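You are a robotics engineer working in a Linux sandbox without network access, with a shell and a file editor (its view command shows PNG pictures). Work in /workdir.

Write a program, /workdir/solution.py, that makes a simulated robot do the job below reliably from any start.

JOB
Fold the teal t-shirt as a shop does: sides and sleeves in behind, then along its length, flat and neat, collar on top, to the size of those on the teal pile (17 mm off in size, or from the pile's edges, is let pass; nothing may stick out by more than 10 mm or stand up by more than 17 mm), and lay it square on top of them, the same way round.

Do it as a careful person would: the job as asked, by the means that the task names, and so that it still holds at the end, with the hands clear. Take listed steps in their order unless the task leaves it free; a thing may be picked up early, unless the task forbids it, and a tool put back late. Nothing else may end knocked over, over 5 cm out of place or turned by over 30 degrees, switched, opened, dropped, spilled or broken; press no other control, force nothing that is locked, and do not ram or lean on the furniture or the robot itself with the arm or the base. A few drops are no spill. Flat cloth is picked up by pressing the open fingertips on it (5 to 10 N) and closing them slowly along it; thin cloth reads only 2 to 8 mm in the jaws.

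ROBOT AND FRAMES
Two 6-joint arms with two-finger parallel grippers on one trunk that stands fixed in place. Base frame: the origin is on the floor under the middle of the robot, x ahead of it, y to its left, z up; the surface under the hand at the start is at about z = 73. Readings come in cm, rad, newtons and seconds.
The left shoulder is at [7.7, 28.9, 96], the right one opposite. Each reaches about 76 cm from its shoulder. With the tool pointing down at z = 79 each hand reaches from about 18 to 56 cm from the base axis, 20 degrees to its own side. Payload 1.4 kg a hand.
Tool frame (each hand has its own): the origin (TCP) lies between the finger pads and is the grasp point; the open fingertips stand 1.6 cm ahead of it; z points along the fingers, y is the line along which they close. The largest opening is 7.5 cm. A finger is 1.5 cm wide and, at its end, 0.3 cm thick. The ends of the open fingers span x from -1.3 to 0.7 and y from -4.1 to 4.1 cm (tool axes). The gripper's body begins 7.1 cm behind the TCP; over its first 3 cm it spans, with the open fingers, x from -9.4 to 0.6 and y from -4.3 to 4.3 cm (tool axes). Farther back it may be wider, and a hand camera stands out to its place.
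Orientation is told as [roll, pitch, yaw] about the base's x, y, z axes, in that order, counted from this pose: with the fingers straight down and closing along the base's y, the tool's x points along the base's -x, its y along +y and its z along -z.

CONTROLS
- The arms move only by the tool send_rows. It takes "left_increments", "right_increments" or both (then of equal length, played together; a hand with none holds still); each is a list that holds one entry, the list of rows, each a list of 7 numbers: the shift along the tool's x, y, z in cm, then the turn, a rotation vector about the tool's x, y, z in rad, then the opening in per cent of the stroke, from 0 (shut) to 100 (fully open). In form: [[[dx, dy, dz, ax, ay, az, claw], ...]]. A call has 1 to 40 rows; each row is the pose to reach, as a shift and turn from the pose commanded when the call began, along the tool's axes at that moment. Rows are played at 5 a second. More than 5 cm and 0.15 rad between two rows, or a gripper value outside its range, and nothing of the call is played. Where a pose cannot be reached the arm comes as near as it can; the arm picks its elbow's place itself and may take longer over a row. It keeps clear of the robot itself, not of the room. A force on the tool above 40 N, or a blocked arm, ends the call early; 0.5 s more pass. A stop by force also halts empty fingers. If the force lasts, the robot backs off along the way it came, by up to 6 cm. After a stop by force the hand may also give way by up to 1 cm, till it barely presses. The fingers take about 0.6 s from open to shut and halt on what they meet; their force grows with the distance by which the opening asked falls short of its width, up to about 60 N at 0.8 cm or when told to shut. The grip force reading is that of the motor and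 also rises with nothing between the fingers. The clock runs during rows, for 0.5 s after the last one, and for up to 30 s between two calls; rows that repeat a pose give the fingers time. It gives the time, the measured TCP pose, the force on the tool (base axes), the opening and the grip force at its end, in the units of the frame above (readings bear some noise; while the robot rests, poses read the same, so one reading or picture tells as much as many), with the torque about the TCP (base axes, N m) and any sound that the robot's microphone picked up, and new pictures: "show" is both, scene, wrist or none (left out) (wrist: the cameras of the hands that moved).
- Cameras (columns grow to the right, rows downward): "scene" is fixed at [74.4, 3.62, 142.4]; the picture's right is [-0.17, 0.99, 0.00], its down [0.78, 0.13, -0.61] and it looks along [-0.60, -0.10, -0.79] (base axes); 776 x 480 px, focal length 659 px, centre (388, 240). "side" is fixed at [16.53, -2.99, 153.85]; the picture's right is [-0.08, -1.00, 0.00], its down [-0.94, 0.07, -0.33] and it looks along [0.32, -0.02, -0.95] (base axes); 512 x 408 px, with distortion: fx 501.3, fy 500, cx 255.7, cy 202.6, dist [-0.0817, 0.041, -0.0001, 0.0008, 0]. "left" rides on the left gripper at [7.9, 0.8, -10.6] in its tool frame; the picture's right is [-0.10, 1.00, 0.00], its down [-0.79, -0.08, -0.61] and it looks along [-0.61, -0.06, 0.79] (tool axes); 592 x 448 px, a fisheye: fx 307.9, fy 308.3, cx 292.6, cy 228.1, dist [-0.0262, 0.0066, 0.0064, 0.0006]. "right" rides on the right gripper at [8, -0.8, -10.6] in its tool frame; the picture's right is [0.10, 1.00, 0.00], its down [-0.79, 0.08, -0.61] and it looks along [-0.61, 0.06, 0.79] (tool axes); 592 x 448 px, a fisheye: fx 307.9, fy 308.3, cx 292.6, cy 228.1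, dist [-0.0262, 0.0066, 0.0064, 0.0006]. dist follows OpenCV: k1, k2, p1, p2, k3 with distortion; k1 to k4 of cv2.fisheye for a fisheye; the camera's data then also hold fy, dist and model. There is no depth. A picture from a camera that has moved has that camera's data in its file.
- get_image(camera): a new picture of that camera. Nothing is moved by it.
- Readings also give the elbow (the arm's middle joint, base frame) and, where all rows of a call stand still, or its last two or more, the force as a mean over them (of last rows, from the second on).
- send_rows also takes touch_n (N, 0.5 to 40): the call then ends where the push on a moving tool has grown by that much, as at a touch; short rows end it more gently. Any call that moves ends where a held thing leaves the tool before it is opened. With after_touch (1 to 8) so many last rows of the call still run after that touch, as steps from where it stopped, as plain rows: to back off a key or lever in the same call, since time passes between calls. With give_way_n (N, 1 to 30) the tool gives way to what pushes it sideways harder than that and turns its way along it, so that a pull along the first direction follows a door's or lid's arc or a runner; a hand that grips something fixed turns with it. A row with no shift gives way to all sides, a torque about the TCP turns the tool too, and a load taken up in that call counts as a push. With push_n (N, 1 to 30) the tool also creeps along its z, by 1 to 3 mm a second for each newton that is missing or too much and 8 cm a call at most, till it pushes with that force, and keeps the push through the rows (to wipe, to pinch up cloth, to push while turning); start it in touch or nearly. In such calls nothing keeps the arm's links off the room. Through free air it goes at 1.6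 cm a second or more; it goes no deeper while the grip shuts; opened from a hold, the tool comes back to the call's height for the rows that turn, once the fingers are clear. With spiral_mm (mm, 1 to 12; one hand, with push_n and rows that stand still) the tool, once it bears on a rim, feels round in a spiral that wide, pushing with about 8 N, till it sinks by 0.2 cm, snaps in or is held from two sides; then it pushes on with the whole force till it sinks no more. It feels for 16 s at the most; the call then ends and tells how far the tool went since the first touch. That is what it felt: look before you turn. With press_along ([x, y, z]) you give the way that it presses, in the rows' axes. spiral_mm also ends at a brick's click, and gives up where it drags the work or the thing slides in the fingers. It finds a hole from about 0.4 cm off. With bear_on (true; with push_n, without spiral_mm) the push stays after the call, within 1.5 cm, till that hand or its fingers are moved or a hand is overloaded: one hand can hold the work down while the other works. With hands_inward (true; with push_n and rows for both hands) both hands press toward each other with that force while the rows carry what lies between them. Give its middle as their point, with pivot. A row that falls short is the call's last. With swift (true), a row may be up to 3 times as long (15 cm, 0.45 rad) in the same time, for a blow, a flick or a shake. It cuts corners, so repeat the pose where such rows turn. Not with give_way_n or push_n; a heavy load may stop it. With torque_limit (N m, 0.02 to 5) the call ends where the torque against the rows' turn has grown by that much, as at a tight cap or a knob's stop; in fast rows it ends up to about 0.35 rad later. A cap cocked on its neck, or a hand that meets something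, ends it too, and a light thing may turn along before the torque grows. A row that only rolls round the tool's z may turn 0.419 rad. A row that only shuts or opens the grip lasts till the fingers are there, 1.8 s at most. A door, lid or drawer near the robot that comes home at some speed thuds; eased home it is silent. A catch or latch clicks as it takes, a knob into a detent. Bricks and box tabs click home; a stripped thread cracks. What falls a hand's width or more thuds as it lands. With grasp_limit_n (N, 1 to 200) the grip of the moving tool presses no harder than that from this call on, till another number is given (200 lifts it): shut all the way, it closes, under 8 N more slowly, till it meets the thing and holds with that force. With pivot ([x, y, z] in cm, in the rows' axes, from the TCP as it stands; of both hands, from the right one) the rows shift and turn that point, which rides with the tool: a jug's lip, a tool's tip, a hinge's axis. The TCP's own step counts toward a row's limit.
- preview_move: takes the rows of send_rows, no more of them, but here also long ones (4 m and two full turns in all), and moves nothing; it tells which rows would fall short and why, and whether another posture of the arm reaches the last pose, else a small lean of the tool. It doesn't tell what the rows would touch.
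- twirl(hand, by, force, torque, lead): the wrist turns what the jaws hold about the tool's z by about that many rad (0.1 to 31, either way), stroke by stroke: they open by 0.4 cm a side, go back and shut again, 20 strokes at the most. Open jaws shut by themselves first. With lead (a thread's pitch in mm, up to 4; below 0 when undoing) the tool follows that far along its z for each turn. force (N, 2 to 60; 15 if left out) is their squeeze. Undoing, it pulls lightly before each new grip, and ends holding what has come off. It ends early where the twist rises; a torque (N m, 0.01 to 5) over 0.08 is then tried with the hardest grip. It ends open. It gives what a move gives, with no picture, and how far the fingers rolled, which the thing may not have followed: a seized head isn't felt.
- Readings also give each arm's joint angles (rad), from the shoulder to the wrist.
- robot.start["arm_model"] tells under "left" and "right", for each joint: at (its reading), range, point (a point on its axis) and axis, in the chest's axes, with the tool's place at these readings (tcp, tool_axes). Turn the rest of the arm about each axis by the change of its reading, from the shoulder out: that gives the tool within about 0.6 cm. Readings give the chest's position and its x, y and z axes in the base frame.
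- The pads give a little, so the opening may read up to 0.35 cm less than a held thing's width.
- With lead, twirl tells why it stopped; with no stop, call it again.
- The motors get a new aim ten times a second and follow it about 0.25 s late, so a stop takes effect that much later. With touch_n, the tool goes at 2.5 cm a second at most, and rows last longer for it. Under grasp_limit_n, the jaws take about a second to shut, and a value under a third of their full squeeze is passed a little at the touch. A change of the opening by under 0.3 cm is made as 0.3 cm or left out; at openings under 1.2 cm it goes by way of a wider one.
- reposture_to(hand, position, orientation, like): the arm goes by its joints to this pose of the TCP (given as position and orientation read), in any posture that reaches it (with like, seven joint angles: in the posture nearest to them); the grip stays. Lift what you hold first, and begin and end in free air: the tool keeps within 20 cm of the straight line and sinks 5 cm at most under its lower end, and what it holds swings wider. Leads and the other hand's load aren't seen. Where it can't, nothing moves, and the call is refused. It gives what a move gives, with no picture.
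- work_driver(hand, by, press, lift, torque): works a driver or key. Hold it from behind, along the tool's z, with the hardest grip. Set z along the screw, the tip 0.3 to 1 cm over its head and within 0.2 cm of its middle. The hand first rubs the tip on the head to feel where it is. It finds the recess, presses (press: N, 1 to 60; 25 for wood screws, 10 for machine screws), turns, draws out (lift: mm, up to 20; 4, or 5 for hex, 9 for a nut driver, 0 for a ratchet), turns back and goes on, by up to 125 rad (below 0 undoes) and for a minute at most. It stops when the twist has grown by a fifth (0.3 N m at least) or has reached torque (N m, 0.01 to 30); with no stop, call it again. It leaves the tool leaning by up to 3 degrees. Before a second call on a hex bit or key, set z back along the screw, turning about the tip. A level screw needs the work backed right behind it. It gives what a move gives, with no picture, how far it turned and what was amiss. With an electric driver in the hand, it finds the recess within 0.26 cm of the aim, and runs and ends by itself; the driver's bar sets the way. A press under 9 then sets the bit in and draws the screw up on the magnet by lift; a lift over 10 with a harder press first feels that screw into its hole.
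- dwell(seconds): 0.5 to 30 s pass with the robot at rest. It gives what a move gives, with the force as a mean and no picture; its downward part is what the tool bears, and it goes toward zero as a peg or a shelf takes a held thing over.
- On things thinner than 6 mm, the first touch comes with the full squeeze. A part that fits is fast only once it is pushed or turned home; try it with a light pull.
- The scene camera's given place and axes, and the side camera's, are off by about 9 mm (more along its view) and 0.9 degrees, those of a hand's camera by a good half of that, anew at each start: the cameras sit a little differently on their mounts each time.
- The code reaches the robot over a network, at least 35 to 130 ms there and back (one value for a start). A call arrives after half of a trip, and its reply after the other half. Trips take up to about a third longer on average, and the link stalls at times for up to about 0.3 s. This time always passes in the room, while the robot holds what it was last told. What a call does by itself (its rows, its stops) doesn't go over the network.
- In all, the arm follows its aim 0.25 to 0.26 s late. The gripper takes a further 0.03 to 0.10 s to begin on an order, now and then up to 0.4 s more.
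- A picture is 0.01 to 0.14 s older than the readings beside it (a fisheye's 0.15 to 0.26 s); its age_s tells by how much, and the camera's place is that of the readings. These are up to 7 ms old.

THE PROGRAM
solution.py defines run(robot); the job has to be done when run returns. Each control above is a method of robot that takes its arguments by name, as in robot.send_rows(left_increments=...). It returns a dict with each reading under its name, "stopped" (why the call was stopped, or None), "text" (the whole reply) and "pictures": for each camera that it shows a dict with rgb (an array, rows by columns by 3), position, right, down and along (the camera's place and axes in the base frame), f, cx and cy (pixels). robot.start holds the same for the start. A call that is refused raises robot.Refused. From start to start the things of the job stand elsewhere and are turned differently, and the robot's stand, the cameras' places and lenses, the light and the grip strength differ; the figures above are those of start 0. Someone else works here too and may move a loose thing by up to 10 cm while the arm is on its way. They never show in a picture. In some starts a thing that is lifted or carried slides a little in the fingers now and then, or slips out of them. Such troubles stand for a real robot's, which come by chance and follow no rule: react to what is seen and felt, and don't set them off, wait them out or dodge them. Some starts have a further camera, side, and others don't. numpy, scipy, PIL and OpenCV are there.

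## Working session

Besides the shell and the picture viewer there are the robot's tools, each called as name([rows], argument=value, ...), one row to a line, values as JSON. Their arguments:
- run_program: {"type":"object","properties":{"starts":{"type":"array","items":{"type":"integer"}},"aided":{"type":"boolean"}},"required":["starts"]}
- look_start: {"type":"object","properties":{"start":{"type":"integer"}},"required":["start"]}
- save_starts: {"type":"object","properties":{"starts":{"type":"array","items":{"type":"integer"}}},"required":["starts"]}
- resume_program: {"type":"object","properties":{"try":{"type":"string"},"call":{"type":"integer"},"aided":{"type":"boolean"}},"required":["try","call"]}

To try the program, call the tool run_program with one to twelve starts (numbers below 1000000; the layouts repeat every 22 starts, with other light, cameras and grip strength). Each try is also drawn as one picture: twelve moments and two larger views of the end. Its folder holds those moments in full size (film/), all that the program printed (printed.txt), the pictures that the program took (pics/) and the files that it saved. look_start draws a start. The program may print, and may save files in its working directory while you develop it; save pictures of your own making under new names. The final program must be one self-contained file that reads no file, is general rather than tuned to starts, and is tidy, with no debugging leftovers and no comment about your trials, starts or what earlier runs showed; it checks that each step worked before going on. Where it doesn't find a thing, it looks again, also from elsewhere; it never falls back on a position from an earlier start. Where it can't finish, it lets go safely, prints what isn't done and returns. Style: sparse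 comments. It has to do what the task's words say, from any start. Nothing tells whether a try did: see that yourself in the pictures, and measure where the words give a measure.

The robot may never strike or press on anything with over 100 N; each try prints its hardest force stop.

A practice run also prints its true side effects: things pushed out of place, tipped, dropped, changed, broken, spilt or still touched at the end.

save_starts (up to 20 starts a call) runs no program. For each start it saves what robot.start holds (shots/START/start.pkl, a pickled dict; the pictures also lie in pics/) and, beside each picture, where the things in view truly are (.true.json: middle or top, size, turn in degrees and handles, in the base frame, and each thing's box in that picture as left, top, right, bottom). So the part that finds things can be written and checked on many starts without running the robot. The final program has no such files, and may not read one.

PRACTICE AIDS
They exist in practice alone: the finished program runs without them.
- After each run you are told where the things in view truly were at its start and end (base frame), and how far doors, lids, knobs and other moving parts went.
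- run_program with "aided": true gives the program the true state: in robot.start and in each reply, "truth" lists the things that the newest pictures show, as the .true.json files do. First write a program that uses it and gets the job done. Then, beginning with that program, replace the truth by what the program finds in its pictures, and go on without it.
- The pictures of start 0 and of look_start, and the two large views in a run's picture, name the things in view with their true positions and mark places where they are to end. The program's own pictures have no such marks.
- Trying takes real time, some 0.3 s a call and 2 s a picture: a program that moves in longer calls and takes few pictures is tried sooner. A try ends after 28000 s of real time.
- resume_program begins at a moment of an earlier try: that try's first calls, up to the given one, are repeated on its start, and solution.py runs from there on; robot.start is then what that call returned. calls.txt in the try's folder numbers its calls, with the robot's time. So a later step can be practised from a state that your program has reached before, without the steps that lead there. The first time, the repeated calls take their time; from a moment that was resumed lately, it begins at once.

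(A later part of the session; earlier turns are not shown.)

```bash
cd /workdir; cat src/c_job.py
```

```text
WORK = Frame((27.4, 0, TABLE), 0.)
SLACK = 0.7
NEAREST, SHOULDER_REACH = 28.6, 61.
SLEEVE_WIDTH, HEM_WIDTH = 9.15, 8.55
OVERVIEW, BESIDE = (-6, 0, 20), (10, -27, -PILE_HEIGHT, rad(-25))
GRIP = 8
DETOUR = np.array([(41., -10., TABLE), (50., -3., TABLE)])
TUNE = dict(angle=45, bite=4., high=6., roll=30, rise=0.5, lead=0.7, iron=3., chunks=[])


class Job:
    def __init__(self, robot):
        self.hands = Hands(robot)
        self.home_errors = None
        self.views = []
        self.pile = None
        self.drags = 0

    def go_home(self):
        ways = {}
        for h in HANDS:
            arm = self.hands[h]
            if self.home_errors:
                arm.errors = self.home_errors[h]
            tip = arm.goal.tip
            ways[h] = [Step(tip + 4 * UP - 3 * arm.outward(tip))] * int(tip[2] < TABLE + 15)
            ways[h].append(Step(np.array([35, SIGN[h] * 22, TABLE + 26]), tool(0, (-rad(4), 0)), 0.))
        return self.hands.go(ways, 4.5, 0.14, rest=2, look=True, grasp_limit_n=200)

    def find_pile(self):
        arm = self.hands['left']
        for x, y in ((30, 42), (40, 32), (30, 54), (44, 52), (26, 32)):
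            tip = np.array([x, y, TABLE + 26])
            R = arm.leaning(tip, lambda t: tool(0, -rad(t) * arm.outward(tip)), 3)
            view, = self.hands.go({'left': [Step(tip, R, 0.)]}, 4.5, rest=2, look=True)
            frame = find_print(view, Frame((45, 45, TABLE + PILE_HEIGHT), 0.), 40, 60)
            if frame:
                Print(frame).fit([view], (8, 4, 2))
                self.pile = frame
                return
        raise Impasse('the teal pile was not found')

    def find_shirt(self):
        for _ in range(2):
            self.views = self.go_home()
            shirt = find_shirt(self.views, self.pile)
            if shirt:
                first = self.home_errors is None
                shirt.fit(self.views, (40, 30, 15, 8, 4, 3), (0.4, 3.) if first else (0.2, 0.7))
                if first:
                    for view in self.views:
                        view.arm.adopt(view)
                        view.moved = np.zeros(6)
                    self.home_errors = {h: self.hands[h].errors for h in HANDS}
                shirt.misfit = misfit(shirt, self.views, self.pile)
                return shirt
        raise Impasse('the shirt was not found')

    def aim(self, shirt, views):
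        """Refine the outline and the hands' poses by close views."""
        shirt.fit(self.views + views, (30, 15, 8, 4, 3), (0.3, 1.2))
        if min(view.agreement for view in views) < 0.5:
            raise Setback('the shirt is not where it was')
        for view in views:
            view.arm.adopt(view)

    def drag(self, shirt):
        """Pull the flat shirt toward the work place by whichever edge leads."""
        S = shirt.frame
        low = {v: max(5, (28.2 - S(0, v)[0]) / S.u[0]) for v in (-13.5, 13.5)}
        edges = {'collar': (0, (35, 17), (35, -17), (5, 5)), 'hem': (180, (3, 12), (3, -12), (10, 10)),
                 'right': (-90, (low[-13.5], -13.5), (30, -19), (35, 12)),
                 'left': (90, (30, 19), (low[13.5], 13.5), (12, 35))}
        pulls = {name: np.array([[np.cos(a), np.sin(a), ((u - MIDDLE) * np.sin(a) - v * np.cos(a)) / GYRATION]
                                 for u, v in spots for a in rad([way - 40, way + 40])]).T
                 for name, (way, *spots, _) in edges.items()}
        plans = []
        for names in [(n,) for n in edges] + [(a, b) for a in ('collar', 'hem', 'right') for b in ('right', 'left')
                                              if a != b]:
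            A = np.hstack([pulls[n] for n in names])
            x, left_over = nnls(np.vstack([A, np.full(A.shape[1], 0.06)]), np.r_[S.twist_to(WORK), 0])
            twist = A[:, :4] @ x[:4]
            if np.linalg.norm(twist) > 0.5:
                plans.append((left_over + 0.7 * len(names), names[0], twist))
        _, name, twist = min(plans, key=lambda plan: plan[0])
        twist = twist + SLACK * unit(twist)
        T, spots, rolls = S.slid(twist), dict(zip(HANDS, edges[name][1:3])), dict(zip(HANDS, edges[name][3]))
        count = int(max(np.linalg.norm(S(*spot) - T(*spot)) for spot in spots.values()) / 1.3) + 2
        above, slide = {}, {}
        for h, spot in spots.items():
            arm = self.hands[h]
            R0, R1 = (arm.leaning(p, lambda t: tool(0, [0, SIGN[h] * rad(rolls[h]), 0] - rad(t) * arm.outward(p)))
                      for p in (S(*spot), T(*spot)))
            z = clearance(R0, 0.6) + 0.2
            above[h] = [Step(np.array([32, SIGN[h] * 12, TABLE + 12]), R0, 0.6)] * (rolls[h] > 30)
            above[h] += [Step(S(*spot, 7), R0, 0.6), Step(S(*spot, z + 1.8))]
            slide[h] = [Step(S(*spot, z + dz), R0, 0.6) for dz in (1.2, 0.6, 0)]
            taut = 0.3 * unit(T(*spot) - T(*spots[OTHER[h]]))
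            for k in np.arange(count + 1) / count:
                R = blend(R0, R1, k)
                slide[h].append(Step(S.slid(k * twist)(*spot, clearance(R, 0.6) + 0.2) + k * taut, R, 0.6, 3))
        self.hands.go(above, 4)
        self.hands.play(slide)

    def pinch(self, spots, gap, push, depth=0., drift=0.):
        """Press the open fingertips on the cloth, close them along it and lift a little.

        spots gives for each hand the middle of the jaws, the direction into the cloth and the hand's posture.
        Returns how much higher than expected each hand has met the cloth.
        """
        def at(h, opening, inward, z=0.):
            middle, into, R = spots[h]
            return middle + inward * gap / 2 * into + (clearance(R, opening) + depth + z) * UP

        self.hands.go({h: [Step(at(h, gap, 0, 1.2), spots[h][2]), Step(at(h, gap, 0)), Step(push=push)]
                       for h in spots}, 0.6, grasp_limit_n=GRIP)
        higher = {h: max(0., self.hands[h].pose()[0][2] - self.hands[h].goal.tip[2]) for h in spots}
        ks = np.linspace(0, 1, int(gap / 0.5) + 1)[1:]
        self.hands.play({h: [Step(at(h, gap * (1 - k), drift * k, higher[h] / 2), spots[h][2], gap * (1 - k), push)
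                             for k in ks] for h in spots}, grasp_limit_n=GRIP)
        self.hands.go({h: [Step(at(h, 0, max(drift, 0.6), 0.6 + higher[h])), Step(at(h, 0, 1, 1.2 + higher[h]))]
                       for h in spots}, 1.5, holding=spots)
        return higher

    def fold_side(self, shirt, own):
        """One hand takes the cuff, the other the corner of the hem, and both lay the side over the back."""
        other, g, gap = OTHER[own], SIGN[own], 4.5
        nominal = {own: np.array([32.3, g * 24.7]), other: np.array([3., g * 16.65])}

        def jaws(h):
            return shirt.frame(*nominal[h] + shirt.near(*nominal[h]) + [0, g * (0.7 - gap / 2)])

        S = shirt.frame
        R = {own: self.hands[own].leaning(jaws(own), lambda t: S.tool(-t, g), 18),
             other: self.hands[other].leaning(jaws(other), lambda t: S.tool(0, g, -8 * g) @ mat([0, -rad(t), 0]),
                                              0, 15, 1)}
        self.aim(shirt, self.hands.go({
            own: [Step(jaws(own) + 6 * UP, R[own], gap), Step(jaws(own) + 2.7 * UP)],
            other: [Step(S(5, -g * 6, 14), S.tool(0, -g * 20), gap),
                    Step(jaws(other) - 3 * g * S.v + 5 * UP, S.tool(0, -g * 15)),
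                    Step(jaws(other) + 2.7 * UP, R[other])]}, 4, rest=2, look=True))
        S = shirt.frame
        higher = self.pinch({h: (jaws(h), -g * S.v, R[h]) for h in HANDS}, gap, 7)
        paths = {}
        for h, (u, v) in nominal.items():
            width = SLEEVE_WIDTH if h == own else HEM_WIDTH
            if shirt.stage == 'half':
                width += np.clip(0.8 * (width - shirt.edge(u + 4, 1)), -0.5, 1. if h == own else 0.3)
            begin = g * S.local(self.hands[h].goal.tip)[1]
            end = 2 * width - (g * v + 0.7 - gap) + (2.1 if h == own else 1.3)
            radius = (begin - end) / 2
            if h == own:
                R1 = self.hands[h].leaning(S(u, g * end, 2), lambda t: S.tool(
                    -min(t, 36), g * max(0, t - 36) + g * min(t, 36) * 0.3, -g * 12), 0, 66, 2.5)
                height, land, turned = 0.55 * radius, 1.8 if shirt.stage == 'flat' else 2.3, 2.6
            else:
                R1, height, land, turned = S.tool(0, -g * 45), 2.5, 1.8, 1.3
            paths[h] = [Step(S(u, g * (end + radius * (1 + np.cos(a))),
                               higher[h] + 1.3 + (land - 1.3) * a / np.pi + height * np.sin(a)),
                             blend(R[h], R1, a / turned), 0.) for a in np.pi * np.arange(1, 17) / 16]
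        self.hands.play(paths, holding=HANDS)
        self.hands.go({h: [Step(gap=1.6), Step(), Step(path[-1].tip - 2.5 * g * S.v + 0.8 * UP),
                           Step(path[-1].tip - 3 * g * S.v + 3 * UP - 2 * (h == own) * S.u)]
                       for h, path in paths.items()}, 1.5)

    def slide(self, A, B, via=(), turn=0., push=5, depth=0.6):
        """The left hand presses its open fingers on the cloth at the frame A and takes it to B.

        Cloth that slides turns without wrinkling, so the turn is spread over the way.
        """
        arm, gap = self.hands['left'], 7.4
        way = [A.o, *via, B.o]
        way[-1] = B.o + SLACK * unit(B.o - way[-2])
        length = np.linalg.norm(np.diff(way, axis=0), axis=1).sum()
        points = [A.o, *curve(way, int(length / 1.3) + 2)]
        frames = [Frame(point, A.yaw + min(1, k) * (B.yaw - A.yaw) + rad(turn))
                  for point, k in zip(points, np.linspace(0, 1.15, len(points)))]

        def posture(F, lean):
            return F.tool(-lean * F.u @ arm.outward(F.o))

        needed = {i: arm.least(frames[i].o, lambda t: posture(frames[i], t), 0, 36, 2)
                  for i in range(len(frames) - 1, -1, -3)}
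        postures = [posture(F, max(lean - 1.5 * abs(i - j) for j, lean in needed.items()))
                    for i, F in enumerate(frames)]
        path = [Step(F(0, 0, depth + clearance(R, gap)), R, gap, push) for F, R in zip(frames, postures)]
        tip, R = path[0][:2]
        self.hands.go({'left': [Step(tip + 10 * UP, R, gap), Step(tip + 4 * UP)],
                       'right': [Step(np.array([30, -36, TABLE + 22]))]}, 4)
        self.hands.play({'left': arm.line([Step(tip), path[0]], 0.8) + path[1:] + path[-1:]})
        self.hands.go({'left': [Step(arm.goal.tip + 6 * UP)]}, 2)

    def draw_near(self, shirt):
        """Pull the strip toward the robot till its shoulders are in easy reach."""
        S = shirt.axis(0, 42)
        way = S(42.5, 0)[0] - SHOULDER_REACH
        A = S.at(NEAREST + way - S.o[0], 0)
        aside = np.clip(S(42.5, 0)[1] - A.o[1], -way / 2, way / 2)
        self.slide(A, Frame(A.o + [-way, aside, 0], A.yaw - aside / 30), push=4, depth=0.3)

    def fold_length(self, shirt):
        """Lift the shoulders, draw the strip away from the robot and lay the collar down beyond the hem."""
        gap, first, last, top = 4.6, 45, 130, 16.5
        S = shirt.axis(0, 42)

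        def across(h, turn):
            return np.sin(rad(turn)) * S.u + SIGN[h] * np.cos(rad(turn)) * S.v

        def posture(h, turn, lean, tilt, back=0.):
            tipped = mat(-rad(back) * S.v) @ mat(rad(tilt) * np.cross(UP, across(h, turn)))
            return tipped @ S.tool(0, 0, -SIGN[h] * turn) @ mat([0, -rad(lean), 0])

        def jaws(h):
            corner = np.array([42.5, SIGN[h] * HALF_WIDTH])
            return shirt.frame(*corner + shirt.near(*corner)) - (gap / 2 - 0.8) * across(h, first)

        lean = {h: self.hands[h].least(jaws(h), lambda t: posture(h, first, t, 5), 33, 36) for h in HANDS}
        R = {h: posture(h, first, lean[h], 5) for h in HANDS}
        above = {h: jaws(h) - 2 * self.hands[h].outward(jaws(h)) + 6.5 * UP for h in HANDS}
        self.aim(shirt, self.hands.go({h: [Step(above[h] - 4 * S.u + 4 * UP, R[h], gap), Step(above[h])]
                                       for h in HANDS}, 4, rest=2, look=True))
        self.hands.go({h: [Step(jaws(h) + 3.5 * UP)] for h in HANDS})
        self.pinch({h: (jaws(h), -across(h, first), R[h]) for h in HANDS}, gap, 7, 0.2)

        S = shirt.axis(0, 42)
        grips = {h: S.local(self.hands[h].goal.tip) for h in HANDS}
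        begin, uneven = (grips['left'][0] + grips['right'][0]) / 2, (grips['left'][0] - grips['right'][0]) / 2
        hem = 32.5 - S.o[0]
        end, crease, far = hem - 2, hem + 19.5, hem + 35.8

        def path(h, uneven):
            """The hand that holds more cloth keeps that much ahead along the strip, so that it hangs straight."""
            v, ahead = grips[h][1], SIGN[h] * uneven
            wide = v + 0.6 * SIGN[h]
            keys = [(begin, 1.8, v, 0, first, lean[h], 5, 0), ((begin + far) / 2, 6, v, 35, first + 15, 32, 0, 24),
                    (far, 11, wide, 55, 80, 35, 0, 44), (far - 2.5, top - 1, wide, 70, 90, 32, 0, 44),
                    (crease, top, wide, 90, 90, 30, 0, 12),
                    ((crease + end) / 2 - 1, 11.7, wide, 130, (90 + last) / 2, 30, 0, 3),
                    (end, 2.4, wide, 180, last, 34, 0, 8)]
            return [Step(S(u + ahead * np.cos(rad(slope)), v, z + ahead * np.sin(rad(slope))), posture(h, *angles), 0.)
                    for u, z, v, slope, *angles in curve(keys, 28)]

        views = self.hands.play({h: path(h, uneven)[:16] + path(h, uneven)[15:16] for h in HANDS},
                                look=True, holding=HANDS)
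        shirt.frame = Frame(shirt.frame.o + (hem - shirt.end(S, 0)) * S.u, shirt.frame.yaw)
        shirt.used = (shirt.mix @ shirt.nominal)[:, 0] < 15
        shirt.fit(views, (40, 25, 12, 6, 3), (0.3, 1.2))
        off = np.zeros(3)
        if min(view.agreement for view in views) > 0.5:
            lower = shirt.axis(0, 15)
            off = np.clip(lower(shirt.end(lower, 0), 0) - S(hem, 0), -3.5, 3.5)
        self.hands.play({h: [step._replace(tip=step.tip + min(1, i / 6) * off)
                             for i, step in enumerate(path(h, uneven - 0.2 * off @ S.v)[16:], 1)] for h in HANDS},
                        holding=HANDS)
        ends = {h: self.hands[h].goal.tip - 4 * across(h, last) for h in HANDS}
        self.hands.go({h: [Step(gap=1.8), Step(), Step(ends[h] + 0.3 * UP),
                           Step(ends[h] + SIGN[h] * S.v + 1.5 * S.u + 4 * UP)] for h in HANDS}, 1.2)

    def hover(self, P, spots):
        """What the left hand sees when it points at spots of a frame, each from its distance."""
        arm, views = self.hands['left'], []
        for u, v, distance in spots:
            for lean in range(-12, 60, 3):
                R = P.tool(-lean)
                tip = P(u, v) - distance * R[:, 2]
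                if arm.reaches(tip, R, 1.5):
                    break
            views += self.hands.go({'left': [Step(tip, R, 0.)]}, 4, 0.14, rest=2, look=True, grasp_limit_n=200)
        return views

    def survey(self):
        """Measure the pile, and the left hand's errors over it."""
        arm = self.hands['left']
        views = self.hover(self.pile, (OVERVIEW, (-5, -8, 13), (-3, 5, 5)))
        frame = find_print(views[0], self.pile, 13, 45)
        dots = frame and Print(frame).fit(views, (12, 8, 4, 2), (0.3, 2.))
        if not dots or min(view.agreement for view in views) < 0.3:
            raise Setback('the pile is not where it was')
        arm.adopt(views[0])
        self.overview_errors = arm.errors
        arm.adopt(views[-1])
        self.pile, self.pile_errors = dots.frame, arm.errors
        self.hands.go({'left': [Step(arm.goal.tip + 10 * UP)]}, 4)

    def look_beside(self):
        """The folded shirt at the pile's right; also notes where its print lies on it."""
        arm = self.hands['left']
        arm.errors = self.pile_errors
        views = self.hover(self.pile.at(*BESIDE), (OVERVIEW, (-7, 6, 8)))
        packet = find_shirt(views, self.pile, ['packet'])
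        if not packet:
            raise Setback('the folded shirt is not beside the pile')
        packet.fit(views, (30, 15, 8, 4, 3), (0.3, 1.))
        arm.adopt(views[-1])
        middle = packet.middle()
        top = self.top(views[0], middle)
        self.print_offset = (*top.local(middle.o), 0., middle.yaw - top.yaw) if top else (0., 0., 0., 0.)
        return packet

    def top(self, view, base):
        """The frame of the print on a folded shirt that lies near the frame base."""
        frame = find_print(view, base.at(0, 0, PACKET_HEIGHT), 6, 30)
        return frame and Print(frame, 0.2).fit([view], (8, 4, 2), (0.01, 0.03)).frame

    def bring_beside(self, packet):
        """Turn the folded shirt round and slide it off the pile's far right corner."""
        B = self.pile.at(*BESIDE)
        for _ in range(3):
            A = packet.middle()
            A = Frame(A.o, B.yaw + (A.yaw - B.yaw + 1.5 * np.pi) % (2 * np.pi) - 1.5 * np.pi)
            if np.linalg.norm(A.o - B.o) < 3 and abs(A.yaw - B.yaw) < rad(17) and self.pile.local(A(-11, 9))[1] < -12.8:
                break
            via, turn = (DETOUR, 35) if abs(A.yaw - B.yaw) > 1 else ([B(-4, -3)], 0)
            self.slide(A.at(-1.5, 0), B.at(-1.5, 0), via, turn, 4.5)
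            packet = self.look_beside()
        return packet

    def scoop(self, pin, side, lean, gap, rise):
        """One finger pins the folded shirt at the frame pin while the other heaps its edge up from one side."""
        def step(opening, z=0.1, push=0.):
            tilt = np.arcsin(rise / max(opening, 2.))
            R = pin.rolled(-lean, side * np.degrees(tilt))
            return Step(pin(0, side * opening / 2 * np.cos(tilt), clearance(R, opening) + z), R, opening, push)

        self.hands.go({'left': [step(gap, 8), step(gap, 4)]}, 4, 0.14)
        self.hands.go({'left': [step(gap, 1.2), step(gap), step(gap, push=6)]}, 0.7, grasp_limit_n=GRIP)
        path = [step(opening, push=6) for opening in np.linspace(gap, 1.4, 9)[1:]]
        self.hands.play({'left': path + path[-1:] + [step(1., push=6)._replace(gap=0.)] * 3}, grasp_limit_n=GRIP)
        self.hands.go({'left': [step(1., 1.7)._replace(gap=0.)]}, 1., holding=['left'], look=True)

    def let_go(self, outward, stroke):
        """Open the left hand away from its inner finger, which then strokes the heaped edge flat."""
        tip = self.hands['left'].goal.tip + 1.5 * outward
        self.hands.go({'left': [Step(tip, gap=4.), Step(), Step(tip + stroke + 0.7 * UP), Step(tip + stroke + 8 * UP)]}, 1.2)

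    def tow(self, packet):
        """Draw the folded shirt onto the pile by the left end of its crease, where both halves join.

        It trails like a cart, so the way curves till it has swung square.
        """
        arm, P, S, high = self.hands['left'], self.pile, packet.middle(), TUNE['high']
        angle, bite, roll = rad(TUNE['angle']), TUNE['bite'], TUNE['roll']
        pin = Frame(packet.frame(*packet.corners[1]), S.yaw + angle).at(2.2 * np.cos(2 * angle), -bite)
        start, end = P.local(pin.o), S.local(pin.at(0, 0.5).o) + [-TUNE['lead'], 0.3 * TUNE['lead']]
        keys = [(*start, 2.5 - PILE_HEIGHT, np.degrees(S.yaw - P.yaw), 14), (7, -9, high - 2, -41, roll),
                (5, 0.5, high, -37, roll), (0, end[1] - 2, high - 0.5, -22, roll),
                (end[0] + 3.5, end[1] - 0.5, 3.4, -8, roll / 3), (*end, 1.7, 0, 0)]

        def step(u, v, z, turn, roll, lean):
            return Step(P(u, v, z), P.at(0, 0, 0, angle + rad(turn)).rolled(-lean, roll), 0.)

        lean = max(arm.least(P(*key[:3]), lambda t: step(*key, t).R, -6, 36) for key in keys)
        self.scoop(pin, 1, lean, bite + 1, TUNE['rise'])
        arm.errors = self.pile_errors
        path = [step(*key, lean) for key in curve(keys, 30)]
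        done = 0
        for n in TUNE['chunks']:
            self.hands.play({'left': path[done:n], 'right': [self.hands['right'].goal]}, holding=['left'], look=True)
            done = n
        if path[done:]:
            self.hands.play({'left': path[done:]}, holding=['left'])
        self.let_go(P.at(0, 0, 0, angle).v, TUNE['iron'] * (P.v if angle < 1 else -P.u))

    def placed(self):
        """The frame at the middle of the shirt on the pile, told by its print."""
        self.hands['left'].errors = self.overview_errors
        view, = self.hover(self.pile, [OVERVIEW])
        top = self.top(view, self.pile)
        if not top:
            raise Impasse('the shirt does not lie flat on the pile')
        self.hands['left'].errors = self.pile_errors
        return top.at(*self.print_offset).at(0, 0, -PACKET_HEIGHT)

    def recover(self):
        self.hands.go({h: [Step(gap=2.5), Step(), Step(self.hands[h].goal.tip + 4 * UP)] for h in HANDS}, 1.5)

    def step(self):
        shirt = self.find_shirt()
        if shirt.stage == 'flat':
            off = shirt.frame.o - WORK.o
            if self.drags < 5 and (not -1.1 < off[0] < 2 or abs(off[1]) > 2 or abs(shirt.frame.yaw) > rad(3)):
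                self.drags += 1
                self.drag(shirt)
            else:
                self.fold_side(shirt, 'left')
        elif shirt.stage == 'half':
            self.fold_side(shirt, 'right')
        elif shirt.stage == 'strip' and shirt.frame(42.5, 0)[0] > SHOULDER_REACH + 1.8:
            self.draw_near(shirt)
        elif shirt.stage == 'strip':
            self.fold_length(shirt)
        else:
            self.survey()
            self.tow(self.bring_beside(shirt))
            return True

    def do(self):
        self.find_pile()
        setbacks = 0
        for _ in range(14):
            try:
                if self.step():
                    return
            except Setback as setback:
                setbacks += 1
                self.recover()
                if setbacks > 3:
                    raise Impasse(setback)
        raise Impasse('the shirt does not take the folds')


def run(robot):
    job = Job(robot)
    try:
        job.do()
    except (Impasse, Setback, robot.Refused) as trouble:
        print('Not done:', trouble)
```

```bash
cd /workdir; cat src/dbg.py; cat src/x10.py; cat dev/sum.sh
```

```text
# ---- development hooks ----
import os, sys, time, pickle, traceback, copy
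np.set_printoptions(precision=2, suppress=True, linewidth=200)
START = int(os.getcwd().split('start')[-1].split('_')[0]) if 'start' in os.getcwd() else 0
DBG = dict(n=0, t0=time.time(), last=None, job=None, truth={})
def log(*a):
    with open('log.txt', 'a') as f: print(*a, file=f)
def _truth(name='teal t-shirt'): return DBG['truth'].get(name)
def _caller():
    f = sys._getframe(2)
    while f and f.f_code.co_name in ('send', 'play', 'go', '_send', '_fit', '<dictcomp>', '<listcomp>'): f = f.f_back
    return f.f_code.co_name
def _note(r):
    for t in sorted(r.get('truth') or [], key=lambda t: t['centre'][2]):
        if t['name'] == 'teal t-shirt' or t['centre'][2] > 75.5: DBG['truth'][t['name']] = t
_send0 = Hands.send
def _send(self, paths, options):
    if options.get('show') and DBG.get('both'): options = dict(options, show='both')
    r = _send0(self, paths, options); DBG['n'] += 1; DBG['last'] = r; tag = _caller(); _note(r)
    log(f"#{DBG['n']} {tag} t={r['t']:.1f} real={time.time()-DBG['t0']:.0f} {r['stopped'] or ''}", ' '.join(l[:10] + l[55:] for l in r['text'].split('\n') if 'out of reach' in l))
    for h in paths:
        A = self[h]; p, R = A.pose()
        log('   ', h[0], p, 'err', p - A.goal.tip, np.degrees(vec(R @ A.goal.R.T)).round(1), 'F', r[h + '_contact_force'], 'w', r[h + '_width'], 'g', r[h + '_grip_force'])
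    for t in r.get('truth') or []:
        if t['name'] == 'teal t-shirt' and r.get('pictures'): log('    T', t.get('own_corners'), t.get('neck'), 'top', t.get('top_z'))
    J = DBG['job']
    if r.get('pictures') and J:
        pickle.dump(dict(r=dict(r), arms={h: {**A.__dict__, 'goal': tuple(A.goal)} for h, A in self.arms.items()}, tag=tag, hands=list(paths),
                         home=J.home_errors, pile=J.pile and (J.pile.o, J.pile.yaw), pile_errors=getattr(J, 'pile_errors', None), truth=DBG['truth']), open(f"c{DBG['n']:03d}.pkl", 'wb'))
    return r
Hands.send = _send
_fit0 = Shape.fit
def _fit(self, views, *a):
    t0 = time.process_time(); _fit0(self, views, *a); F = self.frame
    log('  FIT', _caller(), getattr(self, 'stage', 'print'), F.o, np.degrees(F.yaw).round(1), f'cpu {time.process_time()-t0:.2f}')
    for v in views: log('      view', v.moved[:3], np.degrees(v.moved[3:]).round(1), 'agree', round(v.agreement, 2))
    if isinstance(self, Outline):
        log('      du', self.offset[:, 0].round(1)); log('      dv', self.offset[:, 1].round(1)); t = _truth()
        if t: log('      neck err', (self.neck() - t['neck'])[:2], 'corners', [F.local(np.array(c)).round(1).tolist() for c in t['own_corners']])
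    else:
        t = _truth('folded teal t-shirt')
        if t: log('      pile true in fit', F.local(np.array(t['centre'])), round((t['yaw'] + 90 - np.degrees(F.yaw) + 180) % 360 - 180, 1))
    return self
Shape.fit = _fit
_misfit0 = misfit
def misfit(*a):
    m = _misfit0(*a); log('      misfit', m); return m
def rel():
    t, p = _truth(), _truth('folded teal t-shirt')
    if not (t and p): return
    Q = Frame((*p['centre'][:2], 77.2), rad(p['yaw'] + 90)); f = lambda x: ((np.array(x) - Q.o) @ np.c_[Q.u, Q.v, UP]).round(1).tolist()
    log('REL centre', f(t['centre']), 'corners', f(t['corners']), 'neck', f(t['neck']), 'hem', f(t['own_corners'][:2]), 'top', round(t['top_z'] - 77.2, 1))
_rec0 = Job.recover
def _rec(self): log('SETBACK', repr(sys.exc_info()[1])); _rec0(self)
Job.recover = _rec
_init0 = Job.__init__
def _init(self, robot): _init0(self, robot); DBG['job'] = self; _note(robot.start)
Job.__init__ = _init
def restore(robot, run, n):
    d = pickle.load(open(f'/workdir/runs/{run[:3]}_start{run[4:]}/c{int(n):03d}.pkl', 'rb')); J = Job.__new__(Job); H = J.hands = Hands.__new__(Hands); H.robot = robot; H.arms = {}
    for h in HANDS:
        A = H.arms[h] = Arm.__new__(Arm); A.__dict__.update(d['arms'][h]); A.goal = Step(*A.goal)
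    J.home_errors, J.pile, J.pile_errors = d['home'], d['pile'] and Frame(*d['pile']), d['pile_errors']
    J.views = [View(d['r']['pictures'][h], H[h]) for h in d['hands']]; DBG.update(n=int(n), job=J, last=d['r'], truth=d['truth']); return J
_run0 = run
def run(robot):
    try: globals().get('experiment', _run0)(robot)
    except Exception: log(traceback.format_exc()); print('error')


def state(J, tag):
    P = J.pile; t, p = _truth(), _truth('folded teal t-shirt'); f = lambda x: ((np.array(x) - P.o) @ np.c_[P.u, P.v, UP]).round(1).tolist()
    log('STATE', tag, 'c', f(t['centre']), 'corners', f(t['corners']), 'neck', f(t['neck']), 'hem', f(t['own_corners'][:2]), 'top', round(t['top_z'] - 77.2, 1), 'pile', f(p['centre'])[:2], round(p['yaw'] + 90 - np.degrees(P.yaw), 1))
def report(J, tag):
    F = J.placed(); log('PLACED', tag, J.pile.local(F.o), np.degrees(F.yaw - J.pile.yaw).round(1)); state(J, tag); rel(); return F
def upright(J, F, tip, turn=0):
    arm = J.hands['left']
    for t in sorted(range(-45, 31, 3), key=abs):
        R = mat(rad(t) * (F.u * 0 + np.cross(UP, F.u))) @ F.tool(0, 0, turn) if turn == 0 else F.tool(0, 0, turn) @ mat([0, rad(t), 0])
        if (tip + R @ arm.lens)[0] > 19 and arm.reaches(tip, R, 1.5): return R
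    log('no posture'); return F.tool(0, 0, turn)
def pat(J, F, spots, z0=1.2):
    for u, v in spots:
        R = upright(J, F, F(u, v, 3))
        J.hands.go({'left': [Step(F(u, v, 6), R, 0.)]}, 4)
        J.hands.go({'left': [Step(F(u, v, z0)), Step(push=2.), Step(push=2.), Step(F(u, v, 6))]}, 1.2)
def tug(J, F):
    H = J.hands; arm = H['left']; P = J.pile; rho = 8.
    com = np.array([-1.7, 0]); want = np.r_[F.local(P(*com)) - com, rho * (P.yaw - F.yaw)]; plans = []
    for name, side, angle, pin in (('L', 1, 45, (-8.8, 6.8)), ('R', -1, 45, (-8.8, -6.8)), ('l', 1, 0, (-3., 6.)), ('r', -1, 0, (-3., -6.))):
        r = np.array(pin) - com; a = rad(side * (90 + angle) + np.array([-70, 70]))
        A = np.array([np.cos(a), np.sin(a), (r[0] * np.sin(a) - r[1] * np.cos(a)) / rho]); x, rest = nnls(A, want); t = A @ x
        plans.append((rest + 0.25 * (angle == 0), name, side, angle, pin, t, t[:2] + t[2] / rho * np.array([-r[1], r[0]])))
    rest, name, side, angle, pin, t, d = min(plans, key=lambda p: p[0])
    log('TUG', name, 'want', want, 'plan', t[:2], np.degrees(t[2] / rho).round(1), 'move', d)
    if np.linalg.norm(t) < 0.5: return None
    K = F.at(*pin, -0.2, side * rad(angle)); d = d + 0.4 * unit(d); move = d[0] * F.u + d[1] * F.v
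    lean = arm.least(K.o, lambda t: K.rolled(-t, 0), -6, 36)
    J.scoop(K, side, lean, 4.6, 0.); tip = arm.goal.tip
    H.go({'left': [Step(tip + 0.5 * move + 0.5 * UP), Step(tip + move, mat(t[2] / rho * UP) @ arm.goal.R)]}, 0.6, rest=1, holding=['left'])
    J.let_go(side * K.v, TUNE['iron'] * side * F.v); return name
_tow0 = Job.tow
def _tow(self, packet):
    P = self.pile; S = packet.middle(); log('GRIP', P.local(S.o), np.degrees(S.yaw - P.yaw).round(1), np.array(self.print_offset))
    self.hands.go({'right': [Step(np.array([min(P.o[0], 44), min(P.o[1] - 56, -6), TABLE + 22]), tool(rad(65), (-rad(5), -rad(22))), 7.5)]}, 4.5, 0.14); _tow0(self, packet)
Job.tow = _tow
VAR = {0: (90, 3.5, 6, 30), 25: (45, 4, 6, 14), 48: (45, 5, 4.5, 14), 77: (45, 5, 6, 30), 100: (90, 3.5, 4.5, 30), 129: (0, 4, 6, 30), 149: (45, 4, 4.5, 14), 175: (45, 4, 6, 30),
       184: (45, 5, 4.5, 30), 207: (45, 3.2, 6, 30), 235: (45, 3.2, 4.5, 30), 247: (45, 4, 4.5, 30)}
def experiment(robot):
    TUNE.update(zip(('angle', 'bite', 'high', 'roll'), VAR[START]), iron=[3., 1.][START // 22 % 2], chunks=[11, 20, 30]); log(TUNE)
    J = Job(robot); J.do()
    try:
        F = report(J, 'tow')
        for i in range(2):
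            try: name = tug(J, F)
            except Setback: name = 'setback'; J.recover()
            if not name: break
            F = report(J, name)
    except Impasse: state(J, 'wrecked')
def mock_patch(M):
    global state, rel
    state = lambda *a: None; rel = lambda: None
    Job.top = lambda s, v, base: base.at(1.2, [-1.5, 1.5][START % 2], PACKET_HEIGHT, 0.1) if base is s.pile else base.at(0, 0, PACKET_HEIGHT)
#!/bin/bash
for d in $(ls -d /workdir/runs/$1_* | sort -t t -k3 -n); do echo "== $(basename $d) $(grep '^{' $d/log.txt | tr -d "'" | cut -c1-110)"; grep -e '^GRIP' -e '^PLACED' -e '^TUG' -e '^STATE' -e SETBACK -e Error -e '^NOTE' $d/log.txt | cut -c1-260 | sed -e 's/corners.*neck/neck/'; done
```

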